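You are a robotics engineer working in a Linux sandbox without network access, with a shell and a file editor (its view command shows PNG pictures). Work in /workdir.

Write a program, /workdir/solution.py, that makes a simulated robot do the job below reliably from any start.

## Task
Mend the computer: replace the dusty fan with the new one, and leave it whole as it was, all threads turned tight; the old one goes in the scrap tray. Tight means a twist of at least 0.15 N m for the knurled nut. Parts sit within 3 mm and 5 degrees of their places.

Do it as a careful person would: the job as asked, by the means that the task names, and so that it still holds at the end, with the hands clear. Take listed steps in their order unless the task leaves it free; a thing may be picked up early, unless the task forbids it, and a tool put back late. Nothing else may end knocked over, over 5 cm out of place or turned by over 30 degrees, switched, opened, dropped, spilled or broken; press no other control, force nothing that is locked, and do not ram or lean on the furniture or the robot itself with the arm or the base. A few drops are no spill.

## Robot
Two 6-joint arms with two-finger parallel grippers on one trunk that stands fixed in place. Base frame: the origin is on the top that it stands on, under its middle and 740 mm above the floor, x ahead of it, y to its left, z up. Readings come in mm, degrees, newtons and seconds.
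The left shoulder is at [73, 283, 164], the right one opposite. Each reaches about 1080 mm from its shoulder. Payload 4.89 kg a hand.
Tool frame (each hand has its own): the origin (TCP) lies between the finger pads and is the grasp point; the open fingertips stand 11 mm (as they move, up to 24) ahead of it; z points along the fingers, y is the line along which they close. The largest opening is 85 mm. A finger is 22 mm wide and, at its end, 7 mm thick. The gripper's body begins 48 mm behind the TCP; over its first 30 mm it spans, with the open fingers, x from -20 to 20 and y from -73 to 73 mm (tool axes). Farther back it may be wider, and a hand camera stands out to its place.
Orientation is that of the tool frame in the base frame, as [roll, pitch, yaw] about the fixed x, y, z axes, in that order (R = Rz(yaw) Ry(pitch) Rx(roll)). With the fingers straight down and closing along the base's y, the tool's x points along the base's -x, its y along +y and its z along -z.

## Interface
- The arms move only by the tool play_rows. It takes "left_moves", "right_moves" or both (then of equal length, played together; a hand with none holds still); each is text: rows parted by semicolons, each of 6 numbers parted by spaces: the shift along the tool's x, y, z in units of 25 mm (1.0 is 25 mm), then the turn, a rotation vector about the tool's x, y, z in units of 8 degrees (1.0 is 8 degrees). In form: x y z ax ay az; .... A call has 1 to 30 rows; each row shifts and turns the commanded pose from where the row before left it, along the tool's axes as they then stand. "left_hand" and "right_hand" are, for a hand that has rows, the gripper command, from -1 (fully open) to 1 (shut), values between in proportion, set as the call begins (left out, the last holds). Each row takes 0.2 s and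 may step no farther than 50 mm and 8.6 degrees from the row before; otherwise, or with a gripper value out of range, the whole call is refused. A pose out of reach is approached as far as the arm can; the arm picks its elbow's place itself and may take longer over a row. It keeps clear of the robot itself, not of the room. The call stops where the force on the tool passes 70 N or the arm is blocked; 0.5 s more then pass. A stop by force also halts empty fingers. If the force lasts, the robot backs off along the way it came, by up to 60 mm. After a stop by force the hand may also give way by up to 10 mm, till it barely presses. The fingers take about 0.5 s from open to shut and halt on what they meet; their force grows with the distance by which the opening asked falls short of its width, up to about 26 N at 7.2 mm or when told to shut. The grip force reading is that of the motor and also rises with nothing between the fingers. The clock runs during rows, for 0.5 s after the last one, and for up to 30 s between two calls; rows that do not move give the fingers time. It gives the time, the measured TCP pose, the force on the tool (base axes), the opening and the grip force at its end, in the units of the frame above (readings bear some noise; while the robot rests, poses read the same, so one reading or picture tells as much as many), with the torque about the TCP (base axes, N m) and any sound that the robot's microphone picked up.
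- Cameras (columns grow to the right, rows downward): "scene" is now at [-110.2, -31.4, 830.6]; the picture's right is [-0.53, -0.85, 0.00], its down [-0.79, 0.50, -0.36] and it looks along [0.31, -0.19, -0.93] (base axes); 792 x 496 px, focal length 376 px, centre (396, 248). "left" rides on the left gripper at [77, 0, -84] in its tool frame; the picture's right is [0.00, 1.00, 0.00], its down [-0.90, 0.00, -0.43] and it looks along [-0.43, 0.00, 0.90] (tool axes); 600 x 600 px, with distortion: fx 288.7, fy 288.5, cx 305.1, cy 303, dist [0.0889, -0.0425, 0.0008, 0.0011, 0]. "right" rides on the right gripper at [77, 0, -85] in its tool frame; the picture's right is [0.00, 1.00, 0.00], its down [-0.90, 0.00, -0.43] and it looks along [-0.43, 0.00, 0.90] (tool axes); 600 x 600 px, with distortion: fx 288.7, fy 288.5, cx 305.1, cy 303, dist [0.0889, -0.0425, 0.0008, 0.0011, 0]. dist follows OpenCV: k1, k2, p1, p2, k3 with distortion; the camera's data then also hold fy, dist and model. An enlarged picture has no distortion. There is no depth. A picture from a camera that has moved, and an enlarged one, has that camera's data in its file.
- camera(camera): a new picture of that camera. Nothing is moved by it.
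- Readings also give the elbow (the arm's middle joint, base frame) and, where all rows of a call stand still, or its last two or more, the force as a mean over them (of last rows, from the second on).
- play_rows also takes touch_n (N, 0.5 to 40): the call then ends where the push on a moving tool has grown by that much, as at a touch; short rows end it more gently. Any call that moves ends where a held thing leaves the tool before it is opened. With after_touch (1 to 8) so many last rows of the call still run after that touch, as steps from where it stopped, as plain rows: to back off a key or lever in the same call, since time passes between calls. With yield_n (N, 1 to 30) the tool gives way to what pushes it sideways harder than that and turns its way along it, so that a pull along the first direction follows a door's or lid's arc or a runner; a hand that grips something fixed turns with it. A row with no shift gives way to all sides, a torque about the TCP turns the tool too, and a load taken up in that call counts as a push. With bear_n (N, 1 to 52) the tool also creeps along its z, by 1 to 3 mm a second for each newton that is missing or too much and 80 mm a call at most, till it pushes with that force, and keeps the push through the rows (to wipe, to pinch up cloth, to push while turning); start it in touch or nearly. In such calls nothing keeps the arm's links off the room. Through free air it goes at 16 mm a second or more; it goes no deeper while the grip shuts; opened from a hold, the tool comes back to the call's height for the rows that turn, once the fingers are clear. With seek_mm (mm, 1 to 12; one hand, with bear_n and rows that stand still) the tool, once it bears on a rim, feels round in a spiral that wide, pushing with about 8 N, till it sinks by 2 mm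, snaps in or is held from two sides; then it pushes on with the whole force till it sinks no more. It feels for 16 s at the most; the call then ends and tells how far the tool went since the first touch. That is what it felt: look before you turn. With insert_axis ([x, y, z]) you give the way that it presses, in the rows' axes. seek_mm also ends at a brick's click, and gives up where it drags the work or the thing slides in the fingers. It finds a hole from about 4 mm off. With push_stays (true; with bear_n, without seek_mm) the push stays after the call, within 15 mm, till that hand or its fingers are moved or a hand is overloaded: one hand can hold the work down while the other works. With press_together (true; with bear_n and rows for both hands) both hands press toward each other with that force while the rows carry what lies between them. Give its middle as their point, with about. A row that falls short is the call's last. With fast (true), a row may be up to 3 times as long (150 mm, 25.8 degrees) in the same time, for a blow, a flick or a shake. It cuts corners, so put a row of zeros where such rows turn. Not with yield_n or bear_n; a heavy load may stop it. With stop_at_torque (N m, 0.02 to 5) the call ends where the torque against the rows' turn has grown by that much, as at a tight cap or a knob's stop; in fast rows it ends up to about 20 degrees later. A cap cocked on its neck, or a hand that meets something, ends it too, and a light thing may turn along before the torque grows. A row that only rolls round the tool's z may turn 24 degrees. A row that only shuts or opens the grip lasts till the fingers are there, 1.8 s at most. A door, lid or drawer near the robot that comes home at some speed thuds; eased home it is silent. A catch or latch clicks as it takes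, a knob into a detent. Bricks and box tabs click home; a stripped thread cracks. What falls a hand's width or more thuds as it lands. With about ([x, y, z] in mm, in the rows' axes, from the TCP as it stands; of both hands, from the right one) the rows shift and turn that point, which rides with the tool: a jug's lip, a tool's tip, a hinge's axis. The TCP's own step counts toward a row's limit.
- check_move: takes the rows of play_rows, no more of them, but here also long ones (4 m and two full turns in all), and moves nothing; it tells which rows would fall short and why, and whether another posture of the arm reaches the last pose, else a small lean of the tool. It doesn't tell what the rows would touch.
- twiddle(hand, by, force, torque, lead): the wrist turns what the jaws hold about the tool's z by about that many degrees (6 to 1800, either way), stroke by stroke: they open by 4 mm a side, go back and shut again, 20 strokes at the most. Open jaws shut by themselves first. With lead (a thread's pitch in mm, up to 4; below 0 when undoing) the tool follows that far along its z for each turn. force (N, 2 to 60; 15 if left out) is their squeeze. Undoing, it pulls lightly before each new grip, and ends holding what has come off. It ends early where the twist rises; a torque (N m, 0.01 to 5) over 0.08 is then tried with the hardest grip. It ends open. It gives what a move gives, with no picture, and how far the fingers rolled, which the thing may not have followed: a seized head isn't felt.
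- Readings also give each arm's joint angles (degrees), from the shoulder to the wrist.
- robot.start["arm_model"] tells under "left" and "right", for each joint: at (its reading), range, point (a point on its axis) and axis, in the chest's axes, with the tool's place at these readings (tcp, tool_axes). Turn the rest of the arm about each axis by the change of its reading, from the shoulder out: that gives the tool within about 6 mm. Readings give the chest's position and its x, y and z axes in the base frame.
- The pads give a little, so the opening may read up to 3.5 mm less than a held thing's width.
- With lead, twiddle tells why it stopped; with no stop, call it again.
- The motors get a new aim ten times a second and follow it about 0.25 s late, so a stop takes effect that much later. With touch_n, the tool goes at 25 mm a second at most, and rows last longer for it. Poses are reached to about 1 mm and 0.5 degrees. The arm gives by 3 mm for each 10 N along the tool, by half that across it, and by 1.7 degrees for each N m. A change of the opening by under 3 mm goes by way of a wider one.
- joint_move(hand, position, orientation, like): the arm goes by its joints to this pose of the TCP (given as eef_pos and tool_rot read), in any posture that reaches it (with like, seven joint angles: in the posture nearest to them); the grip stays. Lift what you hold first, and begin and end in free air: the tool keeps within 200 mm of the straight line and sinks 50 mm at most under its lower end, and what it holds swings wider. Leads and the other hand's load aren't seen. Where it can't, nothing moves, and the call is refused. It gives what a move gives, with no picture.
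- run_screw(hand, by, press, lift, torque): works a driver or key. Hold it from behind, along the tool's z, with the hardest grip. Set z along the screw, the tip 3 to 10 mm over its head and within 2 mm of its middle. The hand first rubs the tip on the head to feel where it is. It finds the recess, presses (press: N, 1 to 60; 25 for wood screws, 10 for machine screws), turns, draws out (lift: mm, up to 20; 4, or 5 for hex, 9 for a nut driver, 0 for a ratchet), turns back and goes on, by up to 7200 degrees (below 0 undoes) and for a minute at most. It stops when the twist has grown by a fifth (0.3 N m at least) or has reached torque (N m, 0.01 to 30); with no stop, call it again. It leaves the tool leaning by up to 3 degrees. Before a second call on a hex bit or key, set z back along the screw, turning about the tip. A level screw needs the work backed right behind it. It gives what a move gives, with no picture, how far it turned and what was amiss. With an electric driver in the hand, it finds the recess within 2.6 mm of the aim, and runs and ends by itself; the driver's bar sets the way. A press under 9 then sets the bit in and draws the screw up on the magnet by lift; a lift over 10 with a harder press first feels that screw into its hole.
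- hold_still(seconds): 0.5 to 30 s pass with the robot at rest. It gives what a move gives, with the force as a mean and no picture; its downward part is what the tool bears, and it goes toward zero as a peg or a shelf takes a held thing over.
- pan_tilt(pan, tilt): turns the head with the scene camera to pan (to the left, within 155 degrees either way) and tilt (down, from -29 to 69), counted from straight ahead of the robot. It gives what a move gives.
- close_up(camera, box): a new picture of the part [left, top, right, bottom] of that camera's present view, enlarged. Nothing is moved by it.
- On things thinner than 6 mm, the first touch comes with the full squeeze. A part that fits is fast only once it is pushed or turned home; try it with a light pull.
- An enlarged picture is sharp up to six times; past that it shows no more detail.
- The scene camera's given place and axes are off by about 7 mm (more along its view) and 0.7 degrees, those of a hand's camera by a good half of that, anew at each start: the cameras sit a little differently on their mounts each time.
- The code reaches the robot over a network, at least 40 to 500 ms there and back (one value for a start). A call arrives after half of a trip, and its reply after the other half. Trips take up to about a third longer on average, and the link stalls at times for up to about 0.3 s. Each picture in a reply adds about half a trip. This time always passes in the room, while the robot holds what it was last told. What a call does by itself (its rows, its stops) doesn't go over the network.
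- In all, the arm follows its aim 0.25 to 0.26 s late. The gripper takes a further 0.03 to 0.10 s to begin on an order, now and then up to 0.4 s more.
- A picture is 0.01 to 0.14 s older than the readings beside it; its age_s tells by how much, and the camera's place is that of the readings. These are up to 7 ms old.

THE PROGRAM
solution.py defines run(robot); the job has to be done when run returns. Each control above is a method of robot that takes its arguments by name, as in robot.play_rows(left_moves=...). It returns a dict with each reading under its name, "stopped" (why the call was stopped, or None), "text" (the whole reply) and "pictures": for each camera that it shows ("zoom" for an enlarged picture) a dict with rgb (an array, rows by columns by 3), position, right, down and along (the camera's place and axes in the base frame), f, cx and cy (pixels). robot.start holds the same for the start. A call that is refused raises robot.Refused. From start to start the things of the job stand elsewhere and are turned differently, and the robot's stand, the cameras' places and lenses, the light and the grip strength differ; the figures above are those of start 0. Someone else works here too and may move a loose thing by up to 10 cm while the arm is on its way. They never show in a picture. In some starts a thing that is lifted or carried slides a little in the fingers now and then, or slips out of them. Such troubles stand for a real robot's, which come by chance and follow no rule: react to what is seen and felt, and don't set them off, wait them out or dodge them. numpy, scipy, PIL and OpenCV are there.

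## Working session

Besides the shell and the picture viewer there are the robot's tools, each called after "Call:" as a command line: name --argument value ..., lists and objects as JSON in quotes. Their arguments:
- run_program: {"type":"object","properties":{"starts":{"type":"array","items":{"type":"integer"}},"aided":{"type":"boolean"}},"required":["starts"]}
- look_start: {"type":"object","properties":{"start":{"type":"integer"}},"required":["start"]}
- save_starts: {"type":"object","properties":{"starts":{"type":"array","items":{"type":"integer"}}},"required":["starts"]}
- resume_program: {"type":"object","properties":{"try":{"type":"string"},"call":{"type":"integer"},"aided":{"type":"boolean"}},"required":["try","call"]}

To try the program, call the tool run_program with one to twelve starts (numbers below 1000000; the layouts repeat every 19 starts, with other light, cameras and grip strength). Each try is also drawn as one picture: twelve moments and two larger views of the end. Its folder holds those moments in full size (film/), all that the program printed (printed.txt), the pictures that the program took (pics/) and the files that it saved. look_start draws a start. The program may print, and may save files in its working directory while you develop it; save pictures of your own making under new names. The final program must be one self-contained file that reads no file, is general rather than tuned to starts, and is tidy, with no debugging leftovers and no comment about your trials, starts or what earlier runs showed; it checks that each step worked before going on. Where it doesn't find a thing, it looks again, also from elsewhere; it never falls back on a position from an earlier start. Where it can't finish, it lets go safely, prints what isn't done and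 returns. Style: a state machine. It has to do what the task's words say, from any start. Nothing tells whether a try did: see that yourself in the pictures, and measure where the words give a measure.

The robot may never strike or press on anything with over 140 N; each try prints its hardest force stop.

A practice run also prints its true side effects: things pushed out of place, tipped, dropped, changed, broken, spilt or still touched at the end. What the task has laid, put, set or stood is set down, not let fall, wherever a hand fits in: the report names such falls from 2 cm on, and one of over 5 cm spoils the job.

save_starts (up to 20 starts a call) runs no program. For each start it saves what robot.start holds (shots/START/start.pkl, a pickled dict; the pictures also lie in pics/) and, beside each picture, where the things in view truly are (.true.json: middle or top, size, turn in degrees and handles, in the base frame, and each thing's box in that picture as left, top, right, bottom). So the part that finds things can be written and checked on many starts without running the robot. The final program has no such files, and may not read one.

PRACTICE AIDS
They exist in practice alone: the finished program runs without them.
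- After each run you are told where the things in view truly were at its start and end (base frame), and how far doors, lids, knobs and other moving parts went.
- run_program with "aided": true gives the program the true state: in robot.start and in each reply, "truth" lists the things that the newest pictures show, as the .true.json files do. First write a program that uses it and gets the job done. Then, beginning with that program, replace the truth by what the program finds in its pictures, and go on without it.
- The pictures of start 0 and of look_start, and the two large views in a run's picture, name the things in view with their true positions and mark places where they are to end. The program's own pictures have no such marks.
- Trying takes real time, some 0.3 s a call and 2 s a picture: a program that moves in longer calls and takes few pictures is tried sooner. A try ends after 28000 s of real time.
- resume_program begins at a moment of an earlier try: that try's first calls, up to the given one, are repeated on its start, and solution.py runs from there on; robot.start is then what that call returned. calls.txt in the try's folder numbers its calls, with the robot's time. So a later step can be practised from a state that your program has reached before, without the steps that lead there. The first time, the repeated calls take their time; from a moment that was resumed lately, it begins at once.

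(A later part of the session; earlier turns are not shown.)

```bash
cd /workdir/dev; cat p5_arm.py; sed -n 1,330p p6_job.py
```

```text
# ---------------------------------------------------------------- the arms

class Setback(Exception):
    """A step hasn't worked; its state may be begun again."""


DOWNWARD = pose(rotation=np.diag([1.0, -1.0, -1.0]))
WRIST_OFFSET = 134.0    # of the TCP from the plane in which the arm folds
WRIST_RANGE = 168.0
ROWS_TO_STOP = 3        # that are still played once a load has slipped out


def hand_at(x, y, z, yaw, pitch=0.0):
    return level(x, y, z, yaw) @ DOWNWARD @ nudge((0, 0, 0, 0, pitch, 0))


def fingertips(gap):
    """How far the fingertips stand ahead of the TCP."""
    return float(np.interp(gap, (25, 50, 57, 65, 85), (24, 21, 19.8, 17.8, 11)))


class Arm:
    def __init__(self, robot, side):
        self.robot, self.side = robot, side
        self.base = np.array(robot.start['arm_model'][side]['point'][0][:2])
        self.load = self.held = None    # the thing in the fingers, and its pose in the tool's frame
        self.read(robot.start)
        self.aim = self.pose

    def read(self, reply):
        turn = Rotation.from_euler('xyz', reply[self.side + '_tool_rot'], degrees=True)
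        self.pose = pose(reply[self.side + '_eef_pos'], turn.as_matrix())
        self.gap, self.force = reply[self.side + '_finger_gap'], np.linalg.norm(reply[self.side + '_ft_force'])

    def heading(self, tool):
        """The way the arm points with its hand straight down at that place."""
        x, y = tool[:2, 3] - self.base
        aside = np.arcsin(min(1.0, WRIST_OFFSET / np.hypot(x, y)))
        return float(np.degrees(np.arctan2(y, x) + (aside if self.side == 'left' else -aside)))

    def yaw_for(self, tool, wrist):
        """The hand's yaw at that place with the last joint at that angle."""
        return wrist + 180 + self.heading(tool)

    def wrist(self, tool):
        upright = tool @ DOWNWARD
        yaw = np.degrees(np.arctan2(upright[1, 0] - upright[0, 1], upright[0, 0] + upright[1, 1]))
        return wrap(yaw - self.yaw_for(tool, 0))

    def between(self, start, goal, pace, turn=8.0):
        """Poses in steps to the goal, turning the way round that keeps the last joint in its range."""
        ends = []
        for tool in (start, goal):
            yaw = self.yaw_for(tool, self.wrist(tool))
            ends.append(np.r_[tool[:3, 3], yaw, difference(hand_at(*tool[:3, 3], yaw), tool)[3:]])
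        change = ends[1] - ends[0]
        count = int(np.ceil(max(np.linalg.norm(change[:3]) / pace, np.linalg.norm(change[3:]) / turn, 1)))
        steps = (ends[0] + change * k / count for k in range(1, count + 1))
        return [hand_at(*step[:4]) @ nudge((0, 0, 0, *step[4:])) for step in steps]

    def rows(self, poses):
        return [difference(a, b) / (25, 25, 25, 8, 8, 8) for a, b in zip([self.aim] + poses, poses)]

    def moves(self, rows):
        return {self.side + '_moves': '; '.join(' '.join(f'{value:.5f}' for value in row) for row in rows)}

    def reaches(self, *goals):
        poses = [self.aim]
        for goal in goals:
            poses += self.between(poses[-1], goal, 150, 45)
        if abs(self.wrist(goals[-1])) > WRIST_RANGE or len(poses) > 30:
            return False
        return 'fall short' not in self.robot.check_move(**self.moves(self.rows(poses[1:])))['text']

    def follow(self, poses, gap=None, **options):
        """Plays poses as rows. False if the touch, twist or seating asked for has ended them early."""
        if gap is not None:
            options[self.side + '_hand'] = float(np.clip(1 - 2 * gap / 85, -1, 1))
        path = [self.aim]
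        for first in range(0, len(poses), 30):
            rows = self.rows(poses[first:first + 30])
            path += poses[first:first + 30]
            reply = self.robot.play_rows(**self.moves(rows), **options)
            self.read(reply)
            why, short = reply['stopped'] or '', 'out of reach' in reply['text']
            self.aim = self.pose if why or short or 'bear_n' in options else path[-1]
            if self.load and ('left the tool' in why or self.gap < self.load.size[1] - 7):
                part, self.load = self.load, None
                stop = np.argmin([np.linalg.norm(tool[:3, 3] - self.pose[:3, 3]) for tool in path])
                part.where, part.fallen = path[max(0, stop - ROWS_TO_STOP)] @ self.held, True
                raise Setback(f'the {part.name} has slipped out of the fingers')
            if short:
                raise Setback('a pose is out of reach')
            if why and 'asked' not in why and 'seek_mm' not in options:
                raise Setback(why)
            if why:
                return False
        return True

    def move(self, goal, pace=35.0, gap=None, **options):
        poses = self.between(self.aim, goal, pace)
        return self.follow(poses + poses[-1:], gap, **options)

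    def settle(self, goal):
        """Takes up the millimetre or so by which a pose is missed, unless the hand meets something."""
        for _ in range(6):
            error = difference(self.pose, goal)
            error[3:] *= np.abs(error[3:]) > 0.6
            if self.force > 3.5 or (np.hypot(*error[:2]) < 0.55 and abs(error[2]) < 1 and not error[3:].any()):
                return
            self.move(self.aim @ nudge(error * (1 if np.linalg.norm(error) > 3 else 0.6)), 6)

    def feel(self, shift, touch=5.0, pace=2.0):
        """Goes straight by a shift, or up or down by a number, till two touches in a row stop it.
        Gives the distance not gone."""
        shift = np.array((0, 0, shift) if np.isscalar(shift) else shift)
        goal, end = pose(shift) @ self.aim, self.pose[:3, 3] + shift
        for _ in range(4):
            before = self.pose[:3, 3]
            if self.follow(self.between(self.aim, goal, pace), touch_n=touch):
                return 0.0
            if np.linalg.norm(self.pose[:3, 3] - before) < 1:
                break
        return float((end - self.pose[:3, 3]) @ shift / max(np.linalg.norm(shift), 1e-6))

    def seek(self):
        """Feels round for the hole that the load has missed, and pushes it in."""
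        self.follow([self.aim] * 3, bear_n=8, seek_mm=4, insert_axis=(-self.aim[2, :3]).round(4).tolist())

    def roll(self, angle, pace=23.5, **options):
        """Turns about the fingers' axis, clockwise from above for angles over 0."""
        count = max(1, int(np.ceil(abs(angle) / pace)))
        return self.follow([self.aim @ level(0, 0, 0, angle * k / count) for k in range(1, count + 1)], **options)

    def grip(self, gap):
        self.follow([self.aim] * 3, gap)

    def release(self, gap):
        self.load.where, self.load.fallen = self.pose @ self.held, False
        self.load = None
        self.grip(gap)


# ---------------------------------------------------------------- the job

class State(Enum):
    SURVEY = 'find the computer, the new fan and the tray'
    CALIBRATE = 'measure the computer and the hand camera'
    UNSCREW = 'unscrew the nut'
    STOW_NUT = 'put the nut aside'
    STOW_DUCT = 'put the duct aside'
    SCRAP_FAN = 'put the dusty fan in the scrap tray'
    FIT_FAN = 'fit the new fan'
    FIT_DUCT = 'fit the duct'
    FIT_NUT = 'set the nut on its stud'
    RUN_NUT = 'run the nut down'
    TIGHTEN = 'tighten the nut'
    INSPECT = 'look the work over'
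    DONE = 'done'


TRIES = 8                   # of one state
THREAD = 5.0                # the length over which the nut is threaded
STROKE = 300.0              # degrees of the last joint in one turn of the hand
LOOSE_HEIGHT = 33.0         # over the table, at which a load clears whatever may lie loose on it
PARKED = -165.0             # the heading of the spare arm
TIGHT = 0.25                # N m at which tightening ends
LOOKOUT = hand_at(400, 420, 400, 180)
WORK_AREA = (280, -20)      # the middle of the part of the table that is searched
WORK_ZONE = (150, 0, 330)   # the circle, in the computer's frame, in which the hand may go low
HEAD_AIMS = ((-10, 69), (-45, 66), (25, 66))
# Where the hand stands to measure the computer: x, y, z and yaw in its frame, and the hand's pitch.
MEASURING_POSES = ((0, 30, 175, 270, 0), (-30, 18, 105, 0, 15), (0, 18, 78, 270, -15),
                   (25, 30, 80, 180, 0), (-10, 0, 80, 115, 0))


class Job:
    def __init__(self, robot):
        self.robot = robot
        self.arm, self.spare = Arm(robot, 'left'), Arm(robot, 'right')
        self.lens = View(robot.start['pictures']['left'])
        self.mount = self.nominal_mount = np.linalg.inv(self.arm.pose) @ self.lens.camera
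        self.table, self.bare = 0.0, None
        self.barred = []        # poses of the hand at which the fingers have failed to get hold of a part

        fan = dict(size=(50, 50, 15), period=90, grip_height=9, open_gap=66, seat=pose((FAN_X, 0, -3)), entry=10)
        self.computer = Thing('computer', computer_outline(), looks_like_computer, (180, 150, 23), 360,
                              middle=(2.4, 17.9, -19.6), stands=53, blocks=COMPUTER_BLOCKS)
        self.tray = Thing('scrap tray', tray_outline(), looks_like_tray, (120, 100, 26), 180, stands=26,
                          blocks=walls(0, 0, 119, 99, 0), least_share=0.52)
        self.nut = Thing('nut', nut_outline(), looks_like_nut, (25, 25, 14), 0, grip_height=14, open_gap=42,
                         seat=pose((STUD_X, 0, 14)), entry=11, least_share=0.7, seated=True)
        self.duct = Thing('duct', duct_outline(), looks_like_duct, (113, 57, 14), 360, grip_height=8.5,
                          open_gap=72, seat=pose(), entry=14, seated=True)
        self.old_fan = Thing('dusty fan', fan_outline(0), looks_like_dusty_fan, seated=True, **fan)
        self.new_fan = Thing('new fan', fan_outline(-1), looks_like_new_fan, **fan)
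        self.things = (self.computer, self.tray, self.nut, self.duct, self.old_fan, self.new_fan)

    # ------------------------------------------------------------ seeing

    def look(self, points=None):
        """A picture from the hand: enlarged round these points, else whole; the fingers left out."""
        if points is None:
            picture = self.robot.camera(camera='left')['pictures']['left']
        else:
            at = np.clip(self.lens.project(points, self.arm.pose @ self.mount), 0, 600)
            half = float(np.clip(np.ptp(at, axis=0).max() / 2 + 8, 60, 230))
            middle = np.clip((at.min(0) + at.max(0)) / 2, half, 600 - half)
            box = np.r_[middle - half, middle + half].round().astype(int).tolist()
            picture = self.robot.close_up(camera='left', box=box)['pictures']['zoom']
        view = View(picture, self.arm.pose, self.mount)
        inner, tip = self.arm.gap / 2, fingertips(self.arm.gap)
        for side in (-1, 1):
            root = corners((-12, 12), (side * inner, side * (inner + 20)), (tip - 38,))
            finger = corners((-11.5, 11.5), (side * (inner - 0.5), side * (inner + 9)), (tip + 0.5,))
            knuckle = corners((-20, 20), (side * 5, side * 75), (-50,))
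            view.hide(place(view.tool, np.r_[root, finger]))
            view.hide(place(view.tool, np.r_[root, knuckle]))
        view.hide(place(view.tool, corners((-22, 22), (-60, 60), (-48, -70))))
        return view

    def overview(self, pan, tilt):
        self.robot.pan_tilt(pan=pan, tilt=tilt)
        return View(self.robot.camera(camera='scene')['pictures']['scene'])

    def sight(self, view, thing, around, half):
        """Notes where the thing is if the picture shows it within half (mm) of a pose."""
        spread = STANDING if thing.stands else LYING
        if thing.stands:
            around = raised(around, self.table + thing.stands - around[2, 3])
        if not thing.fallen:
            around = levelled(around)
        where = track([view], thing, around, spread) if half < 50 else None
        if where is None:
            where = detect(view, thing, around, half, spread)
        if where is None or apart(where, self.computer.where @ level(*WORK_ZONE[:2], 0)) > WORK_ZONE[2]:
            return False
        thing.where = where
        return True

    def on_table(self, thing, x, y):
        """The pose of a thing that stands there, taking it to be half way between table and board."""
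        return level(x, y, self.table + (thing.stands or thing.size[2] + 5))

    def hover(self, where, height, yaw=None, back=0):
        """Takes the hand to a place from which its camera sees that pose, as near to that yaw as it can."""
        x, y, z = where[:3, 3]
        yaw = yaw_of(self.arm.aim) if yaw is None else yaw
        for more in (0, 30):
            for turn in sorted(range(-150, 181, 30), key=abs):
                goal = hand_at(x, y, z + height + more, yaw + turn) @ pose((back + more, 0, 0))
                if self.arm.reaches(*self.way(goal, pace=150)):
                    return self.travel(goal)
        raise Setback('no place to look from is in reach')

    def seen_close(self, thing):
        self.hover(thing.where, 50 + thing.size[0] / 4)
        view = self.look(thing.box(thing.where, 35))
        if not self.sight(view, thing, thing.where, 35):
            return False
        if thing is self.new_fan:
            thing.where = read_label(view, thing.where)
        return True

    def seen_fallen(self, part, last):
        """Looks from three sides for a part that has come to lie anyhow near a pose."""
        around, views = self.on_table(part, *last[:2, 3]), []
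        for yaw in yaw_of(self.arm.aim) + np.array((0, 120, 240)):
            self.hover(around, 135, yaw, back=-25)
            views.append(self.look(part.box(raised(around, 25), 65)))
        if self.computer.distance(around[:3, 3]) < 40:
            self.sight(self.look(), self.computer, self.computer.where, 35)
        where = detect_fallen(views, part, around, 60, self.table + part.size[2] + np.arange(0, 70, 14))
        if where is None:
            return False
        part.where, part.fallen = where, True
        return self.seen_close(part)

    def find(self, thing):
        """Measures a thing from close by, looking wider and from elsewhere if it isn't where it was."""
        if thing.seated:
            self.find(self.computer)
            thing.where = self.computer.where @ thing.seat
            return
        last, fallen = thing.where, thing.fallen
        if last is not None:
            if self.seen_fallen(thing, last) if fallen else self.seen_close(thing):
                return
            self.hover(last, 150)
            around = self.on_table(thing, *last[:2, 3])
            if self.sight(self.look(), thing, around, 140) and self.seen_close(thing):
                return
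            if not fallen and not thing.stands and self.seen_fallen(thing, last):
                return
        for aim in HEAD_AIMS:
            self.withdraw()
            if self.sight(self.overview(*aim), thing, self.on_table(thing, *WORK_AREA), 360) \
                    and self.seen_close(thing):
                return
        for x, y in ((220, 130), (220, -80), (230, -270), (420, -220), (420, 0)):
            around = self.on_table(thing, x, y)
            self.hover(around, 220)
            if self.sight(self.look(), thing, around, 170) and self.seen_close(thing):
                return
        thing.where = last
        raise Setback(f'the {thing.name} is nowhere to be seen')

    def see_with_load(self, target):
        """Measures, in one picture, how the load sits in the fingers and where its target stands."""
        arm, part = self.arm, self.arm.load
        view = self.look(np.r_[target.box(target.where), part.box(arm.pose @ arm.held, 8)])
        where = track([view], part, view.tool @ arm.held, HELD, (5.0, 3.0, 1.5, 0.8))
        if where is None:
            raise Setback(f'the {part.name} sits askew in the fingers')
        arm.held = np.linalg.inv(view.tool) @ where
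        view.hide(part.box(where, 1))
        if not self.sight(view, target, target.where, 35):
            view = self.look()
            view.hide(part.box(where, 1))
            if not self.sight(view, target, target.where, 130):
                raise Setback(f'the {target.name} is not where it was')

    def map_table(self, view):
        """Notes, for places on the table, how far it is from there to anything else."""
        step, half = 4, (300, 440)
        rgb, clear = view.plan(level(*WORK_AREA, 0), half, step)
        light = rgb.mean(2) + 1
        tint = rgb / light[..., None]
        grey = clear & (np.ptp(tint, axis=2) < 0.3) & (light > 0.5 * np.percentile(light[clear], 90))
        bare = grey & (np.abs(tint - np.median(tint[grey], axis=0)).max(2) < 0.08)
        room = cv2.distanceTransform(np.pad(bare, 1).astype(np.uint8), cv2.DIST_L2, 5)[1:-1, 1:-1] * step
        y, x = np.indices(room.shape) * step
        self.bare = np.c_[(x - half[0] + WORK_AREA[0]).ravel(), (y - half[1] + WORK_AREA[1]).ravel(),
                          np.zeros(room.size), room.ravel()]

    # ------------------------------------------------------------ moving about

    def clearance(self, points, margin, slope, part=None):
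        """How far points stay from the things other than this part."""
        return min(thing.clearance(self.computer.where @ thing.seat if thing.seated else thing.where,
                                   points, margin, slope)
                   for thing in self.things if thing is not part and (thing.seated or thing.where is not None))

    def lifted(self, tool, exactly=False):
        """A pose of the hand, raised if need be to the lowest height at which it and its load may pass there."""
        arm = self.arm
        if arm.load:
            length, width, height = arm.load.size
            under = corners(np.linspace(-length, length, 10) / 2, np.linspace(-width, width, 5) / 2, (0, -height))
            tips = corners((-11, 0, 11), (-arm.gap / 2 - 9, arm.gap / 2 + 9), (fingertips(arm.gap),))
            lows = place(tool, np.r_[place(arm.held, under), tips])
        else:
            lows = place(tool, corners((-22, 0, 22), np.linspace(-54, 54, 7), (fingertips(0) + 12,)))
        by = max(self.table + LOOSE_HEIGHT - lows[:, 2].min(), 8 - self.clearance(lows, 12, 1, arm.load))
        return raised(tool, by if exactly or by > 0 else 0)

    def way(self, goal, pace):
        """Poses to the goal, or to the lowest safe place over it. A load is kept as low as is safe;
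        an empty hand that comes from high up stays there till it is over the goal."""
        arm, loaded = self.arm, self.arm.load is not None
        start, end = self.lifted(arm.aim), self.lifted(goal)
        over = end if loaded or start[2, 3] < 250 else raised(end, max(0, start[2, 3] - end[2, 3]))
        across = arm.between(start, over, pace, 8 if pace < 50 else 45) + [end] * (over is not end)
        poses = [arm.aim]
        for tool in [self.lifted(tool, loaded) for tool in [arm.aim] + across]:
            poses += arm.between(poses[-1], tool, 1.5 * pace if len(poses) > 1 else pace / 2, 8.2 if pace < 50 else 46)
        return poses[1:]

    def travel(self, goal, gap=None):
        poses = self.way(goal, 15 if self.arm.load else 30)
        self.arm.follow(poses + poses[-1:], gap)

    def withdraw(self):
        """Takes the hand straight up and out of the scene camera's way."""
        if apart(self.arm.aim, LOOKOUT) > 5:
            self.arm.move(raised(self.arm.aim, max(0, LOOKOUT[2, 3] - self.arm.aim[2, 3])), 45)
            self.arm.move(LOOKOUT, 45, gap=85)

    def come_over(self, where):
        """Brings the hand, at its present height, over a pose."""
        self.arm.move(hand_at(*where[:2, 3], self.arm.aim[2, 3], 180), 45)

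    def park_spare_arm(self):
        """Draws the right arm in and swings it round behind its base."""
        arm = self.spare
        heading = arm.heading(arm.pose)
        if abs(heading - PARKED) > 5:
            pivot = level(*arm.base, 0, heading)
            arm.move(pose(place(pivot, (380, WRIST_OFFSET, 600)), arm.aim[:3, :3]), 45)
            tucked = np.linalg.inv(pivot) @ arm.aim
            angles = np.linspace(heading, PARKED, int(abs(heading - PARKED) / 6.5) + 2)[1:]
            arm.follow([level(*arm.base, 0, angle) @ tucked for angle in angles])

    # ------------------------------------------------------------ picking up and setting down

    def finger_room(self, part, tool, gap):
        """How far the fingers stay from the table and the other things with the hand at that pose."""
        tip = fingertips(gap)
        side = np.r_[np.linspace((part.size[1] / 2 + 1, tip), (gap / 2 + 9, tip), 5),
                     np.linspace((gap / 2 + 9, tip), (gap / 2 + 20, tip - 38), 9), [(60, -35), (75, -48)]]
        points = place(tool, [(x, sign * y, z) for x in np.linspace(-11, 11, 6) for sign in (-1, 1) for y, z in side])
        return min(self.clearance(points, 2, 4, part), points[:, 2].min() - self.table + 1)

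    def grasps(self, part, turn):
        """Poses of the hand in the part's frame, each with how odd it is: the plain one, deep and in the
        middle, and for a loose part others that are off the middle, shallow, or lean less than the part."""
        plain = level(0, 0, part.grip_height, turn) @ DOWNWARD
        if part.seated:
            return [(0, plain)]
        roll, pitch = difference(part.where @ plain, levelled(part.where @ plain) @ DOWNWARD)[3:5]
        roll = np.clip(roll, -450 / part.size[1], 450 / part.size[1])   # till one pad sits 8 mm over the other
        leans = [(0, 0), (0, pitch), (roll, pitch)] if tilt_of(part.where) > 4 else [(0, 0)]
        along, pivot = (part.size[0] - self.nut.size[0]) / 3, part.grip_height + 4
        return [(bool(shift) + bool(lift) + odd,
                 plain @ nudge((shift, 0, pivot - lift, *lean, 0)) @ pose((0, 0, -pivot)))
                for odd, lean in enumerate(leans) for shift in {0, -along, along} for lift in (0, 4)]

    def choose_grasp(self, part, turns):
        """The turn and pose of the hand in the part's frame, and its opening, that suit best."""
        options = []
        for turn in turns:
            for odd, grasp in self.grasps(part, turn):
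                tool = part.where @ grasp
                swing = abs(self.arm.wrist(tool) - self.arm.wrist(self.arm.aim))
                tried = sum(apart(tool, other) < 8 and abs(tool[:3, 1] @ other[:3, 1]) > 0.9 for other in self.barred)
                for gap in (part.open_gap, part.size[1] + 7):
                    room = 2 if part.seated else np.clip(self.finger_room(part, tool, gap), -10, 2)
                    demerit = (2 * tried - room // 2, odd, part is self.new_fan and turn % 180 > 0, -gap, swing)
                    options.append((demerit, turn, grasp, gap))
        for _, turn, grasp, gap in sorted(options, key=lambda option: option[0]):
            tool = part.where @ grasp
            if self.arm.reaches(*self.way(tool, pace=150), tool):
                return turn, grasp, gap
        raise Setback(f'the {part.name} is out of reach')

    def pick(self, part, turns):
        """Takes a part by one of these turns of the hand."""
        arm = self.arm
        turn, grasp, gap = self.choose_grasp(part, turns)

        def tool_at(back):
            return part.where @ grasp @ pose((0, 0, -back))

        def look_again():
            expected = part.where
            if not self.sight(self.look(part.box(expected, 20)), part, expected, 20) \
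                    or np.any(np.abs(difference(expected, part.where)) > (6, 6, 6, 10, 10, 10)):
                raise Setback(f'the {part.name} has moved')

        def give_up(why):
            self.barred.append(tool_at(0))
            raise Setback(f'{why} the {part.name}')

        tips = corners((-11, 11), (-gap / 2, gap / 2), (fingertips(gap),))
        depth, touch = 5 - place(grasp, tips)[:, 2].min(), 3 if part.fallen else 6
        self.travel(tool_at(depth), gap)
        if arm.feel(tool_at(depth)[2, 3] - arm.pose[2, 3], touch, 5) > 3:
            give_up('something is in the way over')
        look_again()
        arm.settle(tool_at(depth))
        short = arm.feel(tool_at(0)[:3, 3] - tool_at(depth)[:3, 3], touch)
        look_again()
        if short > 2.5 and (short > depth - 7 or not self.barred):
            give_up('the fingers find no room beside')
        arm.settle(tool_at(short + 1 if short > 2.5 else 0))
        arm.grip(0)
        if abs(arm.gap - part.size[1]) > 3.5:
            give_up('the fingers have missed')
        self.take_hold(part, turn)

    def take_hold(self, part, turn):
```

```bash
cd /workdir/dev; sed -n 331,720p p6_job.py
```

```text
        """Notes the part as held, squared up by the fingers, and lifts it off what it stands on."""
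        arm = self.arm
        x, _, z = place(np.linalg.inv(arm.pose), part.where[:3, 3])
        up = arm.pose[:3, :3].T @ part.where[:3, 2]
        pitch = np.degrees(np.arctan2(-up[0], -up[2]))
        arm.load, arm.held = part, nudge((x, 0, z, 0, pitch, 0)) @ DOWNWARD @ level(0, 0, 0, -turn)
        guarded, part.seated, self.barred = part.seated or part.fallen, False, []
        if guarded and arm.feel(part.entry + 3, 4 if part is self.nut else 12, 3) > 4:
            arm.release(part.open_gap)
            part.fallen = True
            raise Setback(f'the {part.name} sticks')

    def set_down(self, goal, gap):
        """Lowers the load till it stands at about that pose, and opens the fingers to that gap."""
        arm, part = self.arm, self.arm.load
        to_go = goal[2, 3] - (arm.pose @ arm.held)[2, 3]
        if arm.feel(to_go + 13, 6, 4) > 3 or not 1 < arm.feel(-26, 4) < 25:
            raise Setback(f'the {part.name} meets no support where it should')
        arm.release(gap)

    def free_spot(self, part):
        """A pose on the bare table near the computer, on the side away from the working arm."""
        spots, room = self.bare[:, :3], self.bare[:, 3]
        for thing in self.things:
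            if thing is not part and thing.where is not None and not thing.seated:
                room = np.minimum(room, thing.distance(spots) - 25)
        offset = spots[:, :2] - self.computer.where[:2, 3]
        lacking = np.maximum(0, 50 + part.size[0] / 4 - room)
        cost = np.hypot(*offset.T) + 20 * lacking + 5 * np.maximum(0, offset[:, 1]) + 5 * np.maximum(0, -offset[:, 0])
        x, y, _ = spots[cost.argmin()]
        return level(x, y, self.table + part.size[2], yaw_of(self.computer.where))

    def put_aside(self):
        arm, part = self.arm, self.arm.load
        goal = self.free_spot(part)
        for turn in (0, 180) if part.period else (yaw_of(arm.aim @ arm.held) - yaw_of(goal), 270):
            tool = goal @ level(0, 0, 0, turn) @ np.linalg.inv(arm.held)
            if arm.reaches(*self.way(tool, pace=150), tool):
                self.travel(tool)
                self.set_down(goal, part.open_gap)
                self.travel(arm.aim)
                if not self.sight(self.look(part.box(part.where, 20)), part, part.where, 20):
                    raise Setback(f'the {part.name} is not where it was put')
                return
        raise Setback(f'no free place for the {part.name} is in reach')

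    def fit_part(self, part, turns, rest=0.0):
        """Brings a part to rest at that height over its seat. If it gives only a poor hold where it lies,
        it is moved to a free place first."""
        arm = self.arm
        self.find(self.computer)
        for _ in range(3):
            self.find(part)
            if self.in_seat(part, rest):
                return
            self.pick(part, turns)
            x, _, z = arm.held[:3, 3]
            square = tilt_of(DOWNWARD @ arm.held) < 4 and (not part.period or abs(arm.held[1, 1]) > 0.9)
            if square and abs(x) < 4 and z < part.grip_height + 2.5:
                return self.insert(part, rest)
            self.put_aside()
        raise Setback(f'the {part.name} gives no good hold')

    def insert(self, part, rest):
        """Takes the load to its seat and lowers it till it rests at that height over the seat."""
        arm = self.arm
        spin = 0 if part.period else yaw_of(arm.aim @ arm.held) - yaw_of(self.computer.where)

        def tool_at(height):
            return raised(self.computer.where @ part.seat @ level(0, 0, 0, spin), height) @ np.linalg.inv(arm.held)

        def over_seat():
            return (arm.pose @ arm.held)[2, 3] - (self.computer.where @ part.seat)[2, 3]

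        for _ in range(4):
            self.travel(tool_at(0))
            self.see_with_load(self.computer)
            if apart(arm.pose, tool_at(0)) > 4:
                continue
            arm.settle(tool_at(over_seat()))
            if arm.feel(part.entry + 4 - over_seat(), 6, 4) > 3:
                continue
            self.see_with_load(self.computer)
            if apart(arm.pose, tool_at(0)) > 4:
                continue
            arm.settle(tool_at(part.entry + 3))
            arm.feel(rest - 2.5 - over_seat(), 6)
            if over_seat() > rest + 2:
                arm.seek()
            if over_seat() < rest + 2:
                return arm.release(part.open_gap)
            arm.feel(part.entry + 4 - over_seat(), 12, 3)
        raise Setback(f"the {part.name} won't go into its seat")

    def in_seat(self, part, rest=0.0):
        seat = self.computer.where @ part.seat
        x, y, z, *turn = difference(seat, part.where)
        if not part.period:
            return np.hypot(x, y) < 2 and z < rest + 2 and tilt_of(part.where) < 6
        return np.linalg.norm((x, y, z)) < 2.3 and np.linalg.norm(turn) < 3.5

    def check_seated(self, part):
        """Looks whether a part sits in its seat."""
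        part.seated = False
        self.find(self.computer)
        seat = self.computer.where @ part.seat
        where = track([self.look(part.box(seat, 20))], part, seat, FREE if part.period else LYING, (5.0, 3.0, 1.5, 0.8))
        part.where = seat if where is None else where
        part.seated = where is not None and self.in_seat(part)
        part.fallen = not part.seated
        if not part.seated:
            raise Setback(f'the {part.name} is not in its seat')

    def place_in_tray(self):
        """The fan's pose in the tray that leaves most room round it and the fingers, and is in reach."""
        arm, tray = self.arm, self.tray
        reach = 31 + 13
        outer = np.r_[self.old_fan.box(arm.held), corners((-11, 11), (-reach, reach), (0,))]
        options = []
        for x, y in corners((0, -9, 9, -18, 18), (0, -7, 7, -14, 14), (0,))[:, :2]:
            for turn in range(0, 360, 15):
                goal = tray.where @ level(x, y, 4 + 15 - tray.size[2], turn)
                tool = goal @ np.linalg.inv(arm.held)
                room = -tray.distance(place(tool, outer)).max() - 4
                swing = abs(arm.wrist(tool) - arm.wrist(arm.aim))
                if room > 2:
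                    options.append((0.02 * swing + 0.1 * np.hypot(x, y) - min(room, 12), goal, tool))
        for _, goal, tool in sorted(options, key=lambda option: option[0]):
            if arm.reaches(*self.way(tool, pace=150), tool):
                return goal
        raise Setback('the tray is out of reach')

    def in_tray(self, fan):
        return self.tray.distance(fan.box(fan.where)).max() < 0 and fan.where[2, 3] < self.tray.where[2, 3] - 4

    def check_scrapped(self):
        fan, tray = self.old_fan, self.tray
        self.find(tray)
        view = self.look(tray.box(tray.where, 10))
        if not self.sight(view, fan, raised(tray.where, -7), 50) or not self.in_tray(fan):
            raise Setback('the dusty fan is not in the tray', State.SCRAP_FAN)

    # ------------------------------------------------------------ the nut

    def nut_rise(self):
        """How far the nut stands over its seat."""
        view = self.look(self.computer.box(self.computer.where))
        if not self.sight(view, self.computer, self.computer.where, 35):
            raise Setback('the computer is not where it was')
        seat = self.computer.where @ self.nut.seat
        where = track([view], self.nut, raised(seat, 2.5), (0.05, 0.05, 4, 0.03, 0.03, 0.03))
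        if where is None:
            self.nut.where, self.nut.seated, self.nut.fallen = seat, False, True
            return None
        self.nut.where, self.nut.fallen = where, False
        return where[2, 3] - seat[2, 3]

    def straddle_nut(self, wrist):
        """Brings the open fingers round the nut on its stud, with the last joint at that angle.
        Gives the nut's height over its seat, or None if it isn't on the stud."""
        arm, nut = self.arm, self.nut

        def tool_at(rise):
            top = raised(self.computer.where @ nut.seat, rise)
            return hand_at(*top[:2, 3], top[2, 3] + nut.grip_height, arm.yaw_for(top, wrist))

        if apart(arm.pose, tool_at(0)) < 5 and arm.pose[2, 3] < tool_at(10)[2, 3]:
            arm.grip(nut.open_gap)
            arm.roll(arm.wrist(arm.aim) - wrist)
        else:
            self.find(self.computer)
            self.travel(tool_at(0), gap=nut.open_gap)
        for _ in range(3):
            rise = self.nut_rise()
            if rise is None:
                return None
            height = arm.pose[2, 3] - tool_at(rise)[2, 3]
            if apart(arm.pose, tool_at(0)) > 5:
                break
            arm.settle(tool_at(rise + (height if height > 3 else 0)))
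            if height <= 3:
                return rise
            arm.feel(-height, 6, 3)
        raise Setback("the fingers don't get round the nut")

    def grip_nut(self, gap=0):
        self.arm.grip(gap)
        if abs(self.arm.gap - self.nut.size[1]) > 3.5:
            raise Setback('the fingers have missed the nut')

    # ------------------------------------------------------------ states: each gives the next one

    def survey(self):
        self.park_spare_arm()
        self.withdraw()
        whole = Thing('computer', np.vstack([self.computer.outline, self.duct.outline]), looks_like_computer,
                      self.computer.size, 360)
        for aim in HEAD_AIMS:
            view = self.overview(*aim)
            self.computer.where = detect(view, whole, self.on_table(self.computer, *WORK_AREA), 360, STANDING)
            if self.computer.where is not None:
                self.map_table(view)
                for thing in (self.new_fan, self.tray):
                    self.sight(view, thing, self.on_table(thing, *WORK_AREA), 360)
                return State.CALIBRATE
        raise Setback('the computer is nowhere to be seen')

    def calibrate(self):
        outline = np.vstack([self.computer.outline, self.duct.outline,
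                             shifted(self.nut.outline, self.nut.seat[:3, 3])])
        whole = Thing('computer', outline, looks_like_computer, self.computer.size, 360, self.computer.middle)
        where, sightings = self.computer.where, []
        self.withdraw()
        self.come_over(where)
        for stand in MEASURING_POSES:
            goal = where @ hand_at(*stand)
            if not self.arm.reaches(goal):
                continue
            self.arm.move(goal)
            self.arm.grip(85)
            view = self.look(whole.box(where, 20))
            own = detect(view, whole, level(*where[:3, 3], yaw_of(where)), 25 if sightings else 50, FREE, 10)
            if own is not None:
                sightings.append(Matches(view, outline, own, 0.8))
                self.mount, where = solve_mount(sightings, self.nominal_mount, where)
        worst = max((np.median(np.abs(m.misses(where, m.view.tool @ self.mount))) for m in sightings),
                    default=np.inf)
        if len(sightings) < 4 or worst > 0.3:
            self.mount = self.nominal_mount
            raise Setback("the pictures of the computer don't agree", State.SURVEY)
        self.computer.where = level(*where[:3, 3], yaw_of(where))
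        self.table = where[2, 3] - self.computer.stands
        return State.UNSCREW

    def unscrew(self):
        arm, nut, last = self.arm, self.nut, None
        for _ in range(12):
            rise = self.straddle_nut(-STROKE / 2)
            if rise is None:
                raise Setback('the nut is not on its stud', State.STOW_NUT)
            self.grip_nut()
            arm.roll(-STROKE)
            may_be_off = rise > THREAD - 1.1 or (last is not None and rise - last < 0.3)
            if may_be_off:
                start, nut.where = arm.aim, arm.pose @ DOWNWARD @ pose((0, 0, -nut.grip_height))
                if arm.feel(6, 4, 1) < 2.5:
                    nut.seated, nut.where = False, arm.pose @ DOWNWARD @ pose((0, 0, -nut.grip_height))
                    self.take_hold(nut, 0)
                    return State.STOW_NUT
                arm.move(start)
            last = rise
        raise Setback("the nut doesn't come off")

    def stow_nut(self):
        if not self.arm.load:
            self.find(self.nut)
            if self.in_seat(self.nut, THREAD):
                return State.UNSCREW
            self.pick(self.nut, range(0, 360, 30))
        self.put_aside()
        return State.STOW_DUCT

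    def stow_duct(self):
        self.find(self.duct)
        self.pick(self.duct, (0, 180))
        self.put_aside()
        return State.SCRAP_FAN

    def scrap_fan(self):
        arm, fan, tray = self.arm, self.old_fan, self.tray
        self.find(tray)
        self.find(fan)
        if not self.in_tray(fan):
            self.pick(fan, (0, 180) if fan.seated else (0, 90, 180, 270))
            for _ in range(4):
                goal, expected = self.place_in_tray(), tray.where
                self.travel(goal @ np.linalg.inv(arm.held))
                self.see_with_load(tray)
                if apart(expected, tray.where) < 3 and apart(arm.pose @ arm.held, goal) < 4:
                    break
            else:
                raise Setback("the tray doesn't stay put")
            self.set_down(goal, 62)
            self.check_scrapped()
        return State.INSPECT if self.new_fan.seated else State.FIT_FAN

    def fit_fan(self):
        self.fit_part(self.new_fan, (0, 90, 180, 270))
        self.check_seated(self.new_fan)
        return State.FIT_DUCT

    def fit_duct(self):
        self.fit_part(self.duct, (0, 180))
        self.check_seated(self.duct)
        return State.FIT_NUT

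    def fit_nut(self):
        self.fit_part(self.nut, range(0, 360, 30), rest=THREAD)
        return State.RUN_NUT

    def run_nut(self):
        for _ in range(12):
            rise = self.straddle_nut(STROKE / 2)
            if rise is None:
                raise Setback('the nut is not on its stud', State.FIT_NUT)
            if rise < 0.5:
                return State.TIGHTEN
            self.grip_nut(21.5)
            self.arm.roll(STROKE, bear_n=4, stop_at_torque=0.08)
        raise Setback("the nut doesn't run down")

    def tighten(self):
        stops = 0
        for _ in range(6):
            rise = self.straddle_nut(60)
            if rise is None or rise > 0.9:
                raise Setback('the nut is not down on the duct', State.RUN_NUT)
            if stops == 2:
                self.nut.seated = True
                return State.INSPECT
            self.grip_nut()
            before = self.arm.wrist(self.arm.pose)
            stopped = not self.arm.roll(120, 4, stop_at_torque=TIGHT if stops == 0 else 0.2)
            turned = before - self.arm.wrist(self.arm.pose)
            stops = stops + 1 if stopped and (stops == 0 or turned < 25) else 0
        raise Setback("the nut doesn't get tight")

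    def inspect(self):
        self.check_scrapped()
        self.check_seated(self.duct)
        self.check_seated(self.nut)
        self.withdraw()
        return State.DONE

    # ------------------------------------------------------------ the machine

    def let_go(self):
        """Leaves the hand empty and clear: a load goes to a free place."""
        for _ in range(3):
            try:
                if self.arm.load:
                    self.put_aside()
                else:
                    self.arm.grip(min(85, self.arm.gap + 12))
                    if self.computer.where is not None:
                        self.travel(self.arm.aim)
                    self.arm.grip(85)
                return
            except (Setback, self.robot.Refused) as trouble:
                print(f'While letting go: {trouble.args[0]}.')

    def work(self):
        state, failures = State.SURVEY, dict.fromkeys(State, 0)
        while state is not State.DONE and failures[state] < TRIES:
            try:
                state = getattr(self, state.name.lower())()
            except (Setback, self.robot.Refused) as trouble:
                print(f'Trying to {state.value}: {trouble.args[0]}.')
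                failures[state] += 1
                self.let_go()
                if isinstance(trouble, Setback) and len(trouble.args) > 1:
                    state = trouble.args[1]
        if state is State.DONE:
            print('The fan is replaced, the computer is whole and the nut is tight.')
            return
        states = list(State)
        print('Not done: ' + '; '.join(left.value for left in states[states.index(state):-1]) + '.')
        try:
            self.withdraw()
        except (Setback, self.robot.Refused) as trouble:
            print(f'While drawing back: {trouble.args[0]}.')


def run(robot):
    Job(robot).work()
```

```bash
cd /workdir/dev; cat hook.py sum.sh t9.py vis.py; ls; ls ../runs | tail -40
```

```text
# ================= development hook =================
import pickle, time, traceback
np.set_printoptions(suppress=True, precision=1, linewidth=200)
def _desc(T): return 'None' if T is None else '%s yaw %.1f tilt %.1f' % (T[:3, 3].round(1), yaw_of(T), tilt_of(T))
class _Spy:
    def __init__(s, robot):
        s._r = robot; s.start = robot.start; s.Refused = robot.Refused; s.n = 0; s.truth = {}; s.clock = 0
    def __getattr__(s, name):
        f = getattr(s._r, name)
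        def call(**kw):
            rep = f(**kw)
            if name != 'check_move': s.n += 1
            s.clock = rep.get('clock', s.clock)
            for t in rep.get('truth') or []:
                if 'centre' in t:
                    o = s.truth.get(t['name'])
                    if o and t['name'] not in _NAMES.values() and np.abs(np.subtract(o['centre'], t['centre'])).max() > 1.5 and 'plug' not in t['name']: print('MOVED', t['name'], o['centre'], t['centre'])
                    s.truth[t['name']] = t
            if name == 'play_rows' and 'left_moves' in kw:
                o = {k: v for k, v in kw.items() if k not in ('left_moves', 'insert_axis')}
                extra = [l[:110] for l in rep['text'].split('\n') if not l.startswith(('clock', 'left_', 'right_', 'chest', 'head', 'left joints', 'right joints'))]
                print('      #%d t=%.0f rows%d %s -> %s %s F%s Tz%.2f gap %.1f j6 %.0f %s' % (s.n, s.clock, kw['left_moves'].count(';') + 1, o or '', rep['left_eef_pos'], rep['left_tool_rot'], rep['left_ft_force'], rep['left_ft_torque'][2], rep['left_finger_gap'], rep['left_joint angles'][6], extra or ''))
            elif name == 'check_move':
                if 'fall short' in rep['text']: print('      check:', rep['text'][:110])
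            else: print('      #%d %s %s' % (s.n, name, kw if name != 'play_rows' else ''))
            return rep
        return call
_NAMES = {'nut': 'knurled nut', 'duct': 'air duct', 'dusty fan': 'dusty fan', 'new fan': 'fan', 'scrap tray': 'scrap tray', 'computer': 'class computer'}
def run(robot):
    global track, fit, tint, detect_fallen
    tint0 = tint
    def tint(*a):
        last['t'] = tint0(*a); return last['t']
    spy = _Spy(robot)
    fit0, track0, last = fit, track, {}
    def fit(*a, **k):
        last['r'] = fit0(*a, **k); return last['r']
    def track(views, thing, guess, spread, *a, **k):
        last['t'] = None; view = views[0]
        w = track0(views, thing, guess, spread, *a, **k); r = last['r']; t = spy.truth.get(_NAMES.get(thing.name))
        if (w is None and r[1] > 0.5) or SAVE_ALL:
            pickle.dump(dict(picture=view.picture, tool=view.tool, camera=view.camera, clear=view.clear, where=r[0], truth=spy.truth, guess=guess), open('view_%03d_%s.pkl' % (spy.n, thing.name.replace(' ', '_')), 'wb'))
        if last['t'] is not None and TINT: print('     tint', thing.name, '%.3f %.3f %.3f' % tuple(last['t']), 'share %.2f' % r[1])
        print('    see %s %s: %s share %.2f n %d%s%s' % (thing.name, 'ok' if w is not None else 'NO', _desc(r[0]), r[1], r[2],
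              ' held %s' % difference(DOWNWARD, np.linalg.inv(view.tool) @ r[0]) if spread is HELD else '', ' | true %s %s tilt %s' % (t['centre'], t['yaw'], t['tilt']) if t else ''))
        return w
    if RESUME:
        job = pickle.loads(open(RESUME, 'rb').read()) if False else None
    job = Job(spy)
    for st in State:
        if st is State.DONE: continue
        def wrap_state(f, st=st):
            def g():
                print('== %s after call %d t=%.0f' % (st.name, spy.n, spy.clock)); return f()
            return g
        setattr(job, st.name.lower(), wrap_state(getattr(job, st.name.lower())))
    follow1, since = job.arm.follow, [0]
    def follow_logged(poses, gap=None, **o):
        part = job.arm.load
        if not part: since[0] = spy.clock
        try:
            return follow1(poses, gap, **o)
        except Setback as e:
            if 'slipped' in e.args[0]:
                print('SLIP', part.name, 'top at', place(np.linalg.inv(job.computer.where), part.where[:3, 3]), 'held %.1f s' % (spy.clock - since[0]), o)
            raise
    job.arm.follow = follow_logged
    if DROPS:
        rng = np.random.default_rng(int(abs(robot.start['pictures']['scene']['position'][0]) * 1000) + SEED)
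        arm, follow0, left = job.arm, job.arm.follow, dict(DROPS)
        def follow(poses, gap=None, **o):
            if arm.load and left.get(arm.load.name) and gap is None and 'bear_n' not in o:
                for k, p in enumerate(poses):
                    near = job.computer.distance(p[:3, 3]) < 15
                    moving = np.linalg.norm(p[:3, 3] - ([arm.aim] + poses)[k][:3, 3]) > 4.5
                    if rng.random() < (HAZ[0] if near and moving else HAZ[1]):
                        if k and not follow0(poses[:k], gap, **o): return False
                        left[arm.load.name] -= 1
                        print('DROP', arm.load.name, 'at', place(np.linalg.inv(job.computer.where), (arm.pose @ arm.held)[:3, 3]))
                        follow0((poses[k:k + 2] if not o else [arm.aim] * 2), arm.gap + 10)
                        follow0([arm.aim] * 3, 0)
                        return follow0(poses[k + 2:] or [arm.aim], gap, **o)
            return follow0(poses, gap, **o)
        arm.follow = follow
    df0 = detect_fallen
    def detect_fallen(views, thing, around, half, heights):
        t0 = time.process_time()
        for k, view in enumerate(views): pickle.dump(dict(picture=view.picture, tool=view.tool, camera=view.camera, clear=view.clear, where=around, truth=spy.truth, heights=heights), open('fallen_%03d%d_%s.pkl' % (spy.n, k, thing.name.replace(' ', '_')), 'wb'))
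        w = df0(views, thing, around, half, heights); t = spy.truth.get(_NAMES.get(thing.name))
        print('FALLEN', thing.name, _desc(w), '| true', t and (t['centre'], t['yaw'], t['tilt']), t and place(np.linalg.inv(job.computer.where), t['centre']), '%.0fs' % (time.process_time() - t0))
        return w
    try:
        job.work()
    except Exception:
        raise
    print('mount', difference(job.nominal_mount, job.mount), 'calls', spy.n, 't', spy.clock); print(' ' * 3200, end='')
RESUME = None
DROPS = None and {'nut': 2, 'duct': 2, 'dusty fan': 1, 'new fan': 1}; HAZ = (0.12, 0.015); SEED = 0
SAVE_ALL = False; TINT = True
#!/bin/sh
# states only where something happened
for r in "$@"; do echo "#### $r"; grep -E "^==|^Trying|^While|^Not done|seek_mm|left the tool|sound|heard|Error|^MOVED|^SLIP|^DROP|^FALLEN${X:+|$X}" $r/printed.txt | sed "s/{'camera': 'left', 'box'://; s/stopped in row/STOP/; s/^ *//" | cut -c1-${W:-130} | awk '/^==/{st=$2; next}{print st": " $0}' | grep -v "slipped\|SLIP" | uniq | head -${N:-40}; done
import sys,pickle,glob
sys.path.insert(0,'/workdir/dev')
from vis import *
import vis
def loadview(f):
    d=pickle.load(open(f,'rb'))
    v=View(d['picture']); v.camera=d['camera']; v.tool=d['tool']; v.clear=d['clear']
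    return v,d
def tile(ims,cols,size,out):
    ims=[cv2.resize(i,(size,size),interpolation=cv2.INTER_AREA) for i in ims]
    while len(ims)%cols: ims.append(np.zeros_like(ims[0]))
    cv2.imwrite(out,np.vstack([np.hstack(ims[k:k+cols]) for k in range(0,len(ims),cols)])[...,::-1])
if __name__=='__main__':
    ims=[]
    for f in ['runs/021_start12/view_109_scrap_tray.pkl','runs/021_start12/view_138_scrap_tray.pkl']:
        v,d=loadview(f); t=d['truth']['scrap tray']
        ims.append(draw(v,tray_outline(),level(*t['centre'][:2],26,t['yaw'])))
    v,d=loadview('runs/021_start12/view_311_nut.pkl')
    im=draw(v,nut_outline(),d['where'],scale=4); u=(v.project(d['where'][:3,3])*4).astype(int)
    ims.append(im[u[1]-300:u[1]+300,u[0]-300:u[0]+300])
    tile(ims,3,620,'/tmp/m.png')
import os
DEBUG=False
_d=os.path.dirname(__file__)
for _f in ('p1_geom','p2_parts','p3_view','p4_search'):
    if os.path.exists(f'{_d}/{_f}.py'): exec(compile(open(f'{_d}/{_f}.py').read(),f'{_d}/{_f}.py','exec'))
def draw(view,outline,where,reach=0.8,scale=1):
    im=cv2.resize(view.picture['rgb'],None,fx=scale,fy=scale,interpolation=cv2.INTER_CUBIC)
    cl=cv2.resize(view.clear,None,fx=scale,fy=scale,interpolation=cv2.INTER_NEAREST)==0
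    im[cl]=(im[cl]*0.6+np.array([60,0,60])).astype(np.uint8)
    m=Matches(view,outline,where,reach)
    for u in view.project(place(where,showing(outline,where,view)[:,:3])): cv2.circle(im,tuple(((u+.5)*scale-.5).round().astype(int).tolist()),1,(255,0,0),-1)
    if len(m.points):
        ok=np.abs(m.misses(where))<max(0.45,0.7*m.pixel)
        for u in view.project(place(where,m.points[ok,:3])): cv2.circle(im,tuple(((u+.5)*scale-.5).round().astype(int).tolist()),1,(0,255,0),-1)
    return im
def desc(T): return '%s yaw %.2f tilt %.2f'%(T[:3,3].round(2),yaw_of(T),tilt_of(T))
base.py
build.sh
e1.py
e2.py
e3.py
e4.py
ed.py
hook.py
layouts.py
mont.py
p1_geom.py
p2_parts.py
p3_view.py
p4_search.py
p5_arm.py
p6_job.py
park.py
reach.py
stats.py
sum.sh
t0.py
t1.py
t10.py
t11.py
t12.py
t13.py
t14.py
t15.py
t16.py
t17.py
t18.py
t19.py
t2.py
t20.py
t21.py
t22.py
t3.py
t4.py
t5.py
t6.py
t7.py
t8.py
t9.py
util.py
vis.py
022_start101
022_start102
022_start103
023_start104
023_start105
023_start106
023_start107
023_start108
023_start109
023_start110
023_start111
023_start112
023_start113
023_start114
023_start115
024_start17
025_start100
025_start101
025_start102
025_start103
025_start112
025_start117
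026_start100
026_start101
026_start102
026_start103
026_start112
026_start117
027_start120
027_start121
027_start122
027_start123
027_start124
027_start125
027_start126
027_start127
027_start128
027_start129
027_start130
027_start131
```

```bash
cd /workdir; ls runs/*/fallen_* | sed 's/runs\///' | awk -F/ '{print $1" "$2}' | sed -E 's/fallen_([0-9]{3})[0-9]?_/\1 /' | sort | uniq -c | column -c 200; cat dev/t22.py; cat dev/ed.py
```

```text
# compare old and new matching on saved views
import sys; sys.path.insert(0,'/workdir/dev')
from t9 import *
old={}
for f in ('p1_geom','p2_parts','p3_view','p4_search'): exec(open('/workdir/dev_backup2/%s.py'%f).read(),old)
np.set_printoptions(suppress=True,precision=2,linewidth=200)
for f in sorted(glob.glob('runs/026_start101/view_*nut.pkl'))[:3]+['runs/025_start100/view_443_nut.pkl','runs/025_start112/view_375_nut.pkl']:
    v,d=loadview(f); g=d['where']@level(1,-1,1)
    a=old['fit']([v],old['nut_outline'](),g,LYING); b=fit([v],nut_outline(),g,LYING)
    print(f,a[1:],b[1:],difference(a[0],b[0]))
for f in sorted(glob.glob('runs/026_start1*/fallen_*0_*.pkl'))[::3]:
    v,d=loadview(f); t=d['truth']['class computer']; g=level(*t['centre'][:2],53.4,t['yaw'])@level(-2.4,-17.9,0)
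    a=old['fit']([v],old['computer_outline'](),g,STANDING); b=fit([v],computer_outline(),g,STANDING)
    print(f,a[1:],b[1:],difference(a[0],b[0]))
def sub(path, old, new):
    path='/workdir/dev/'+path
    s=open(path).read()
    assert s.count(old)==1, (path, s.count(old), old)
    open(path,'w').write(s.replace(old,new))bash: column: command not found
```

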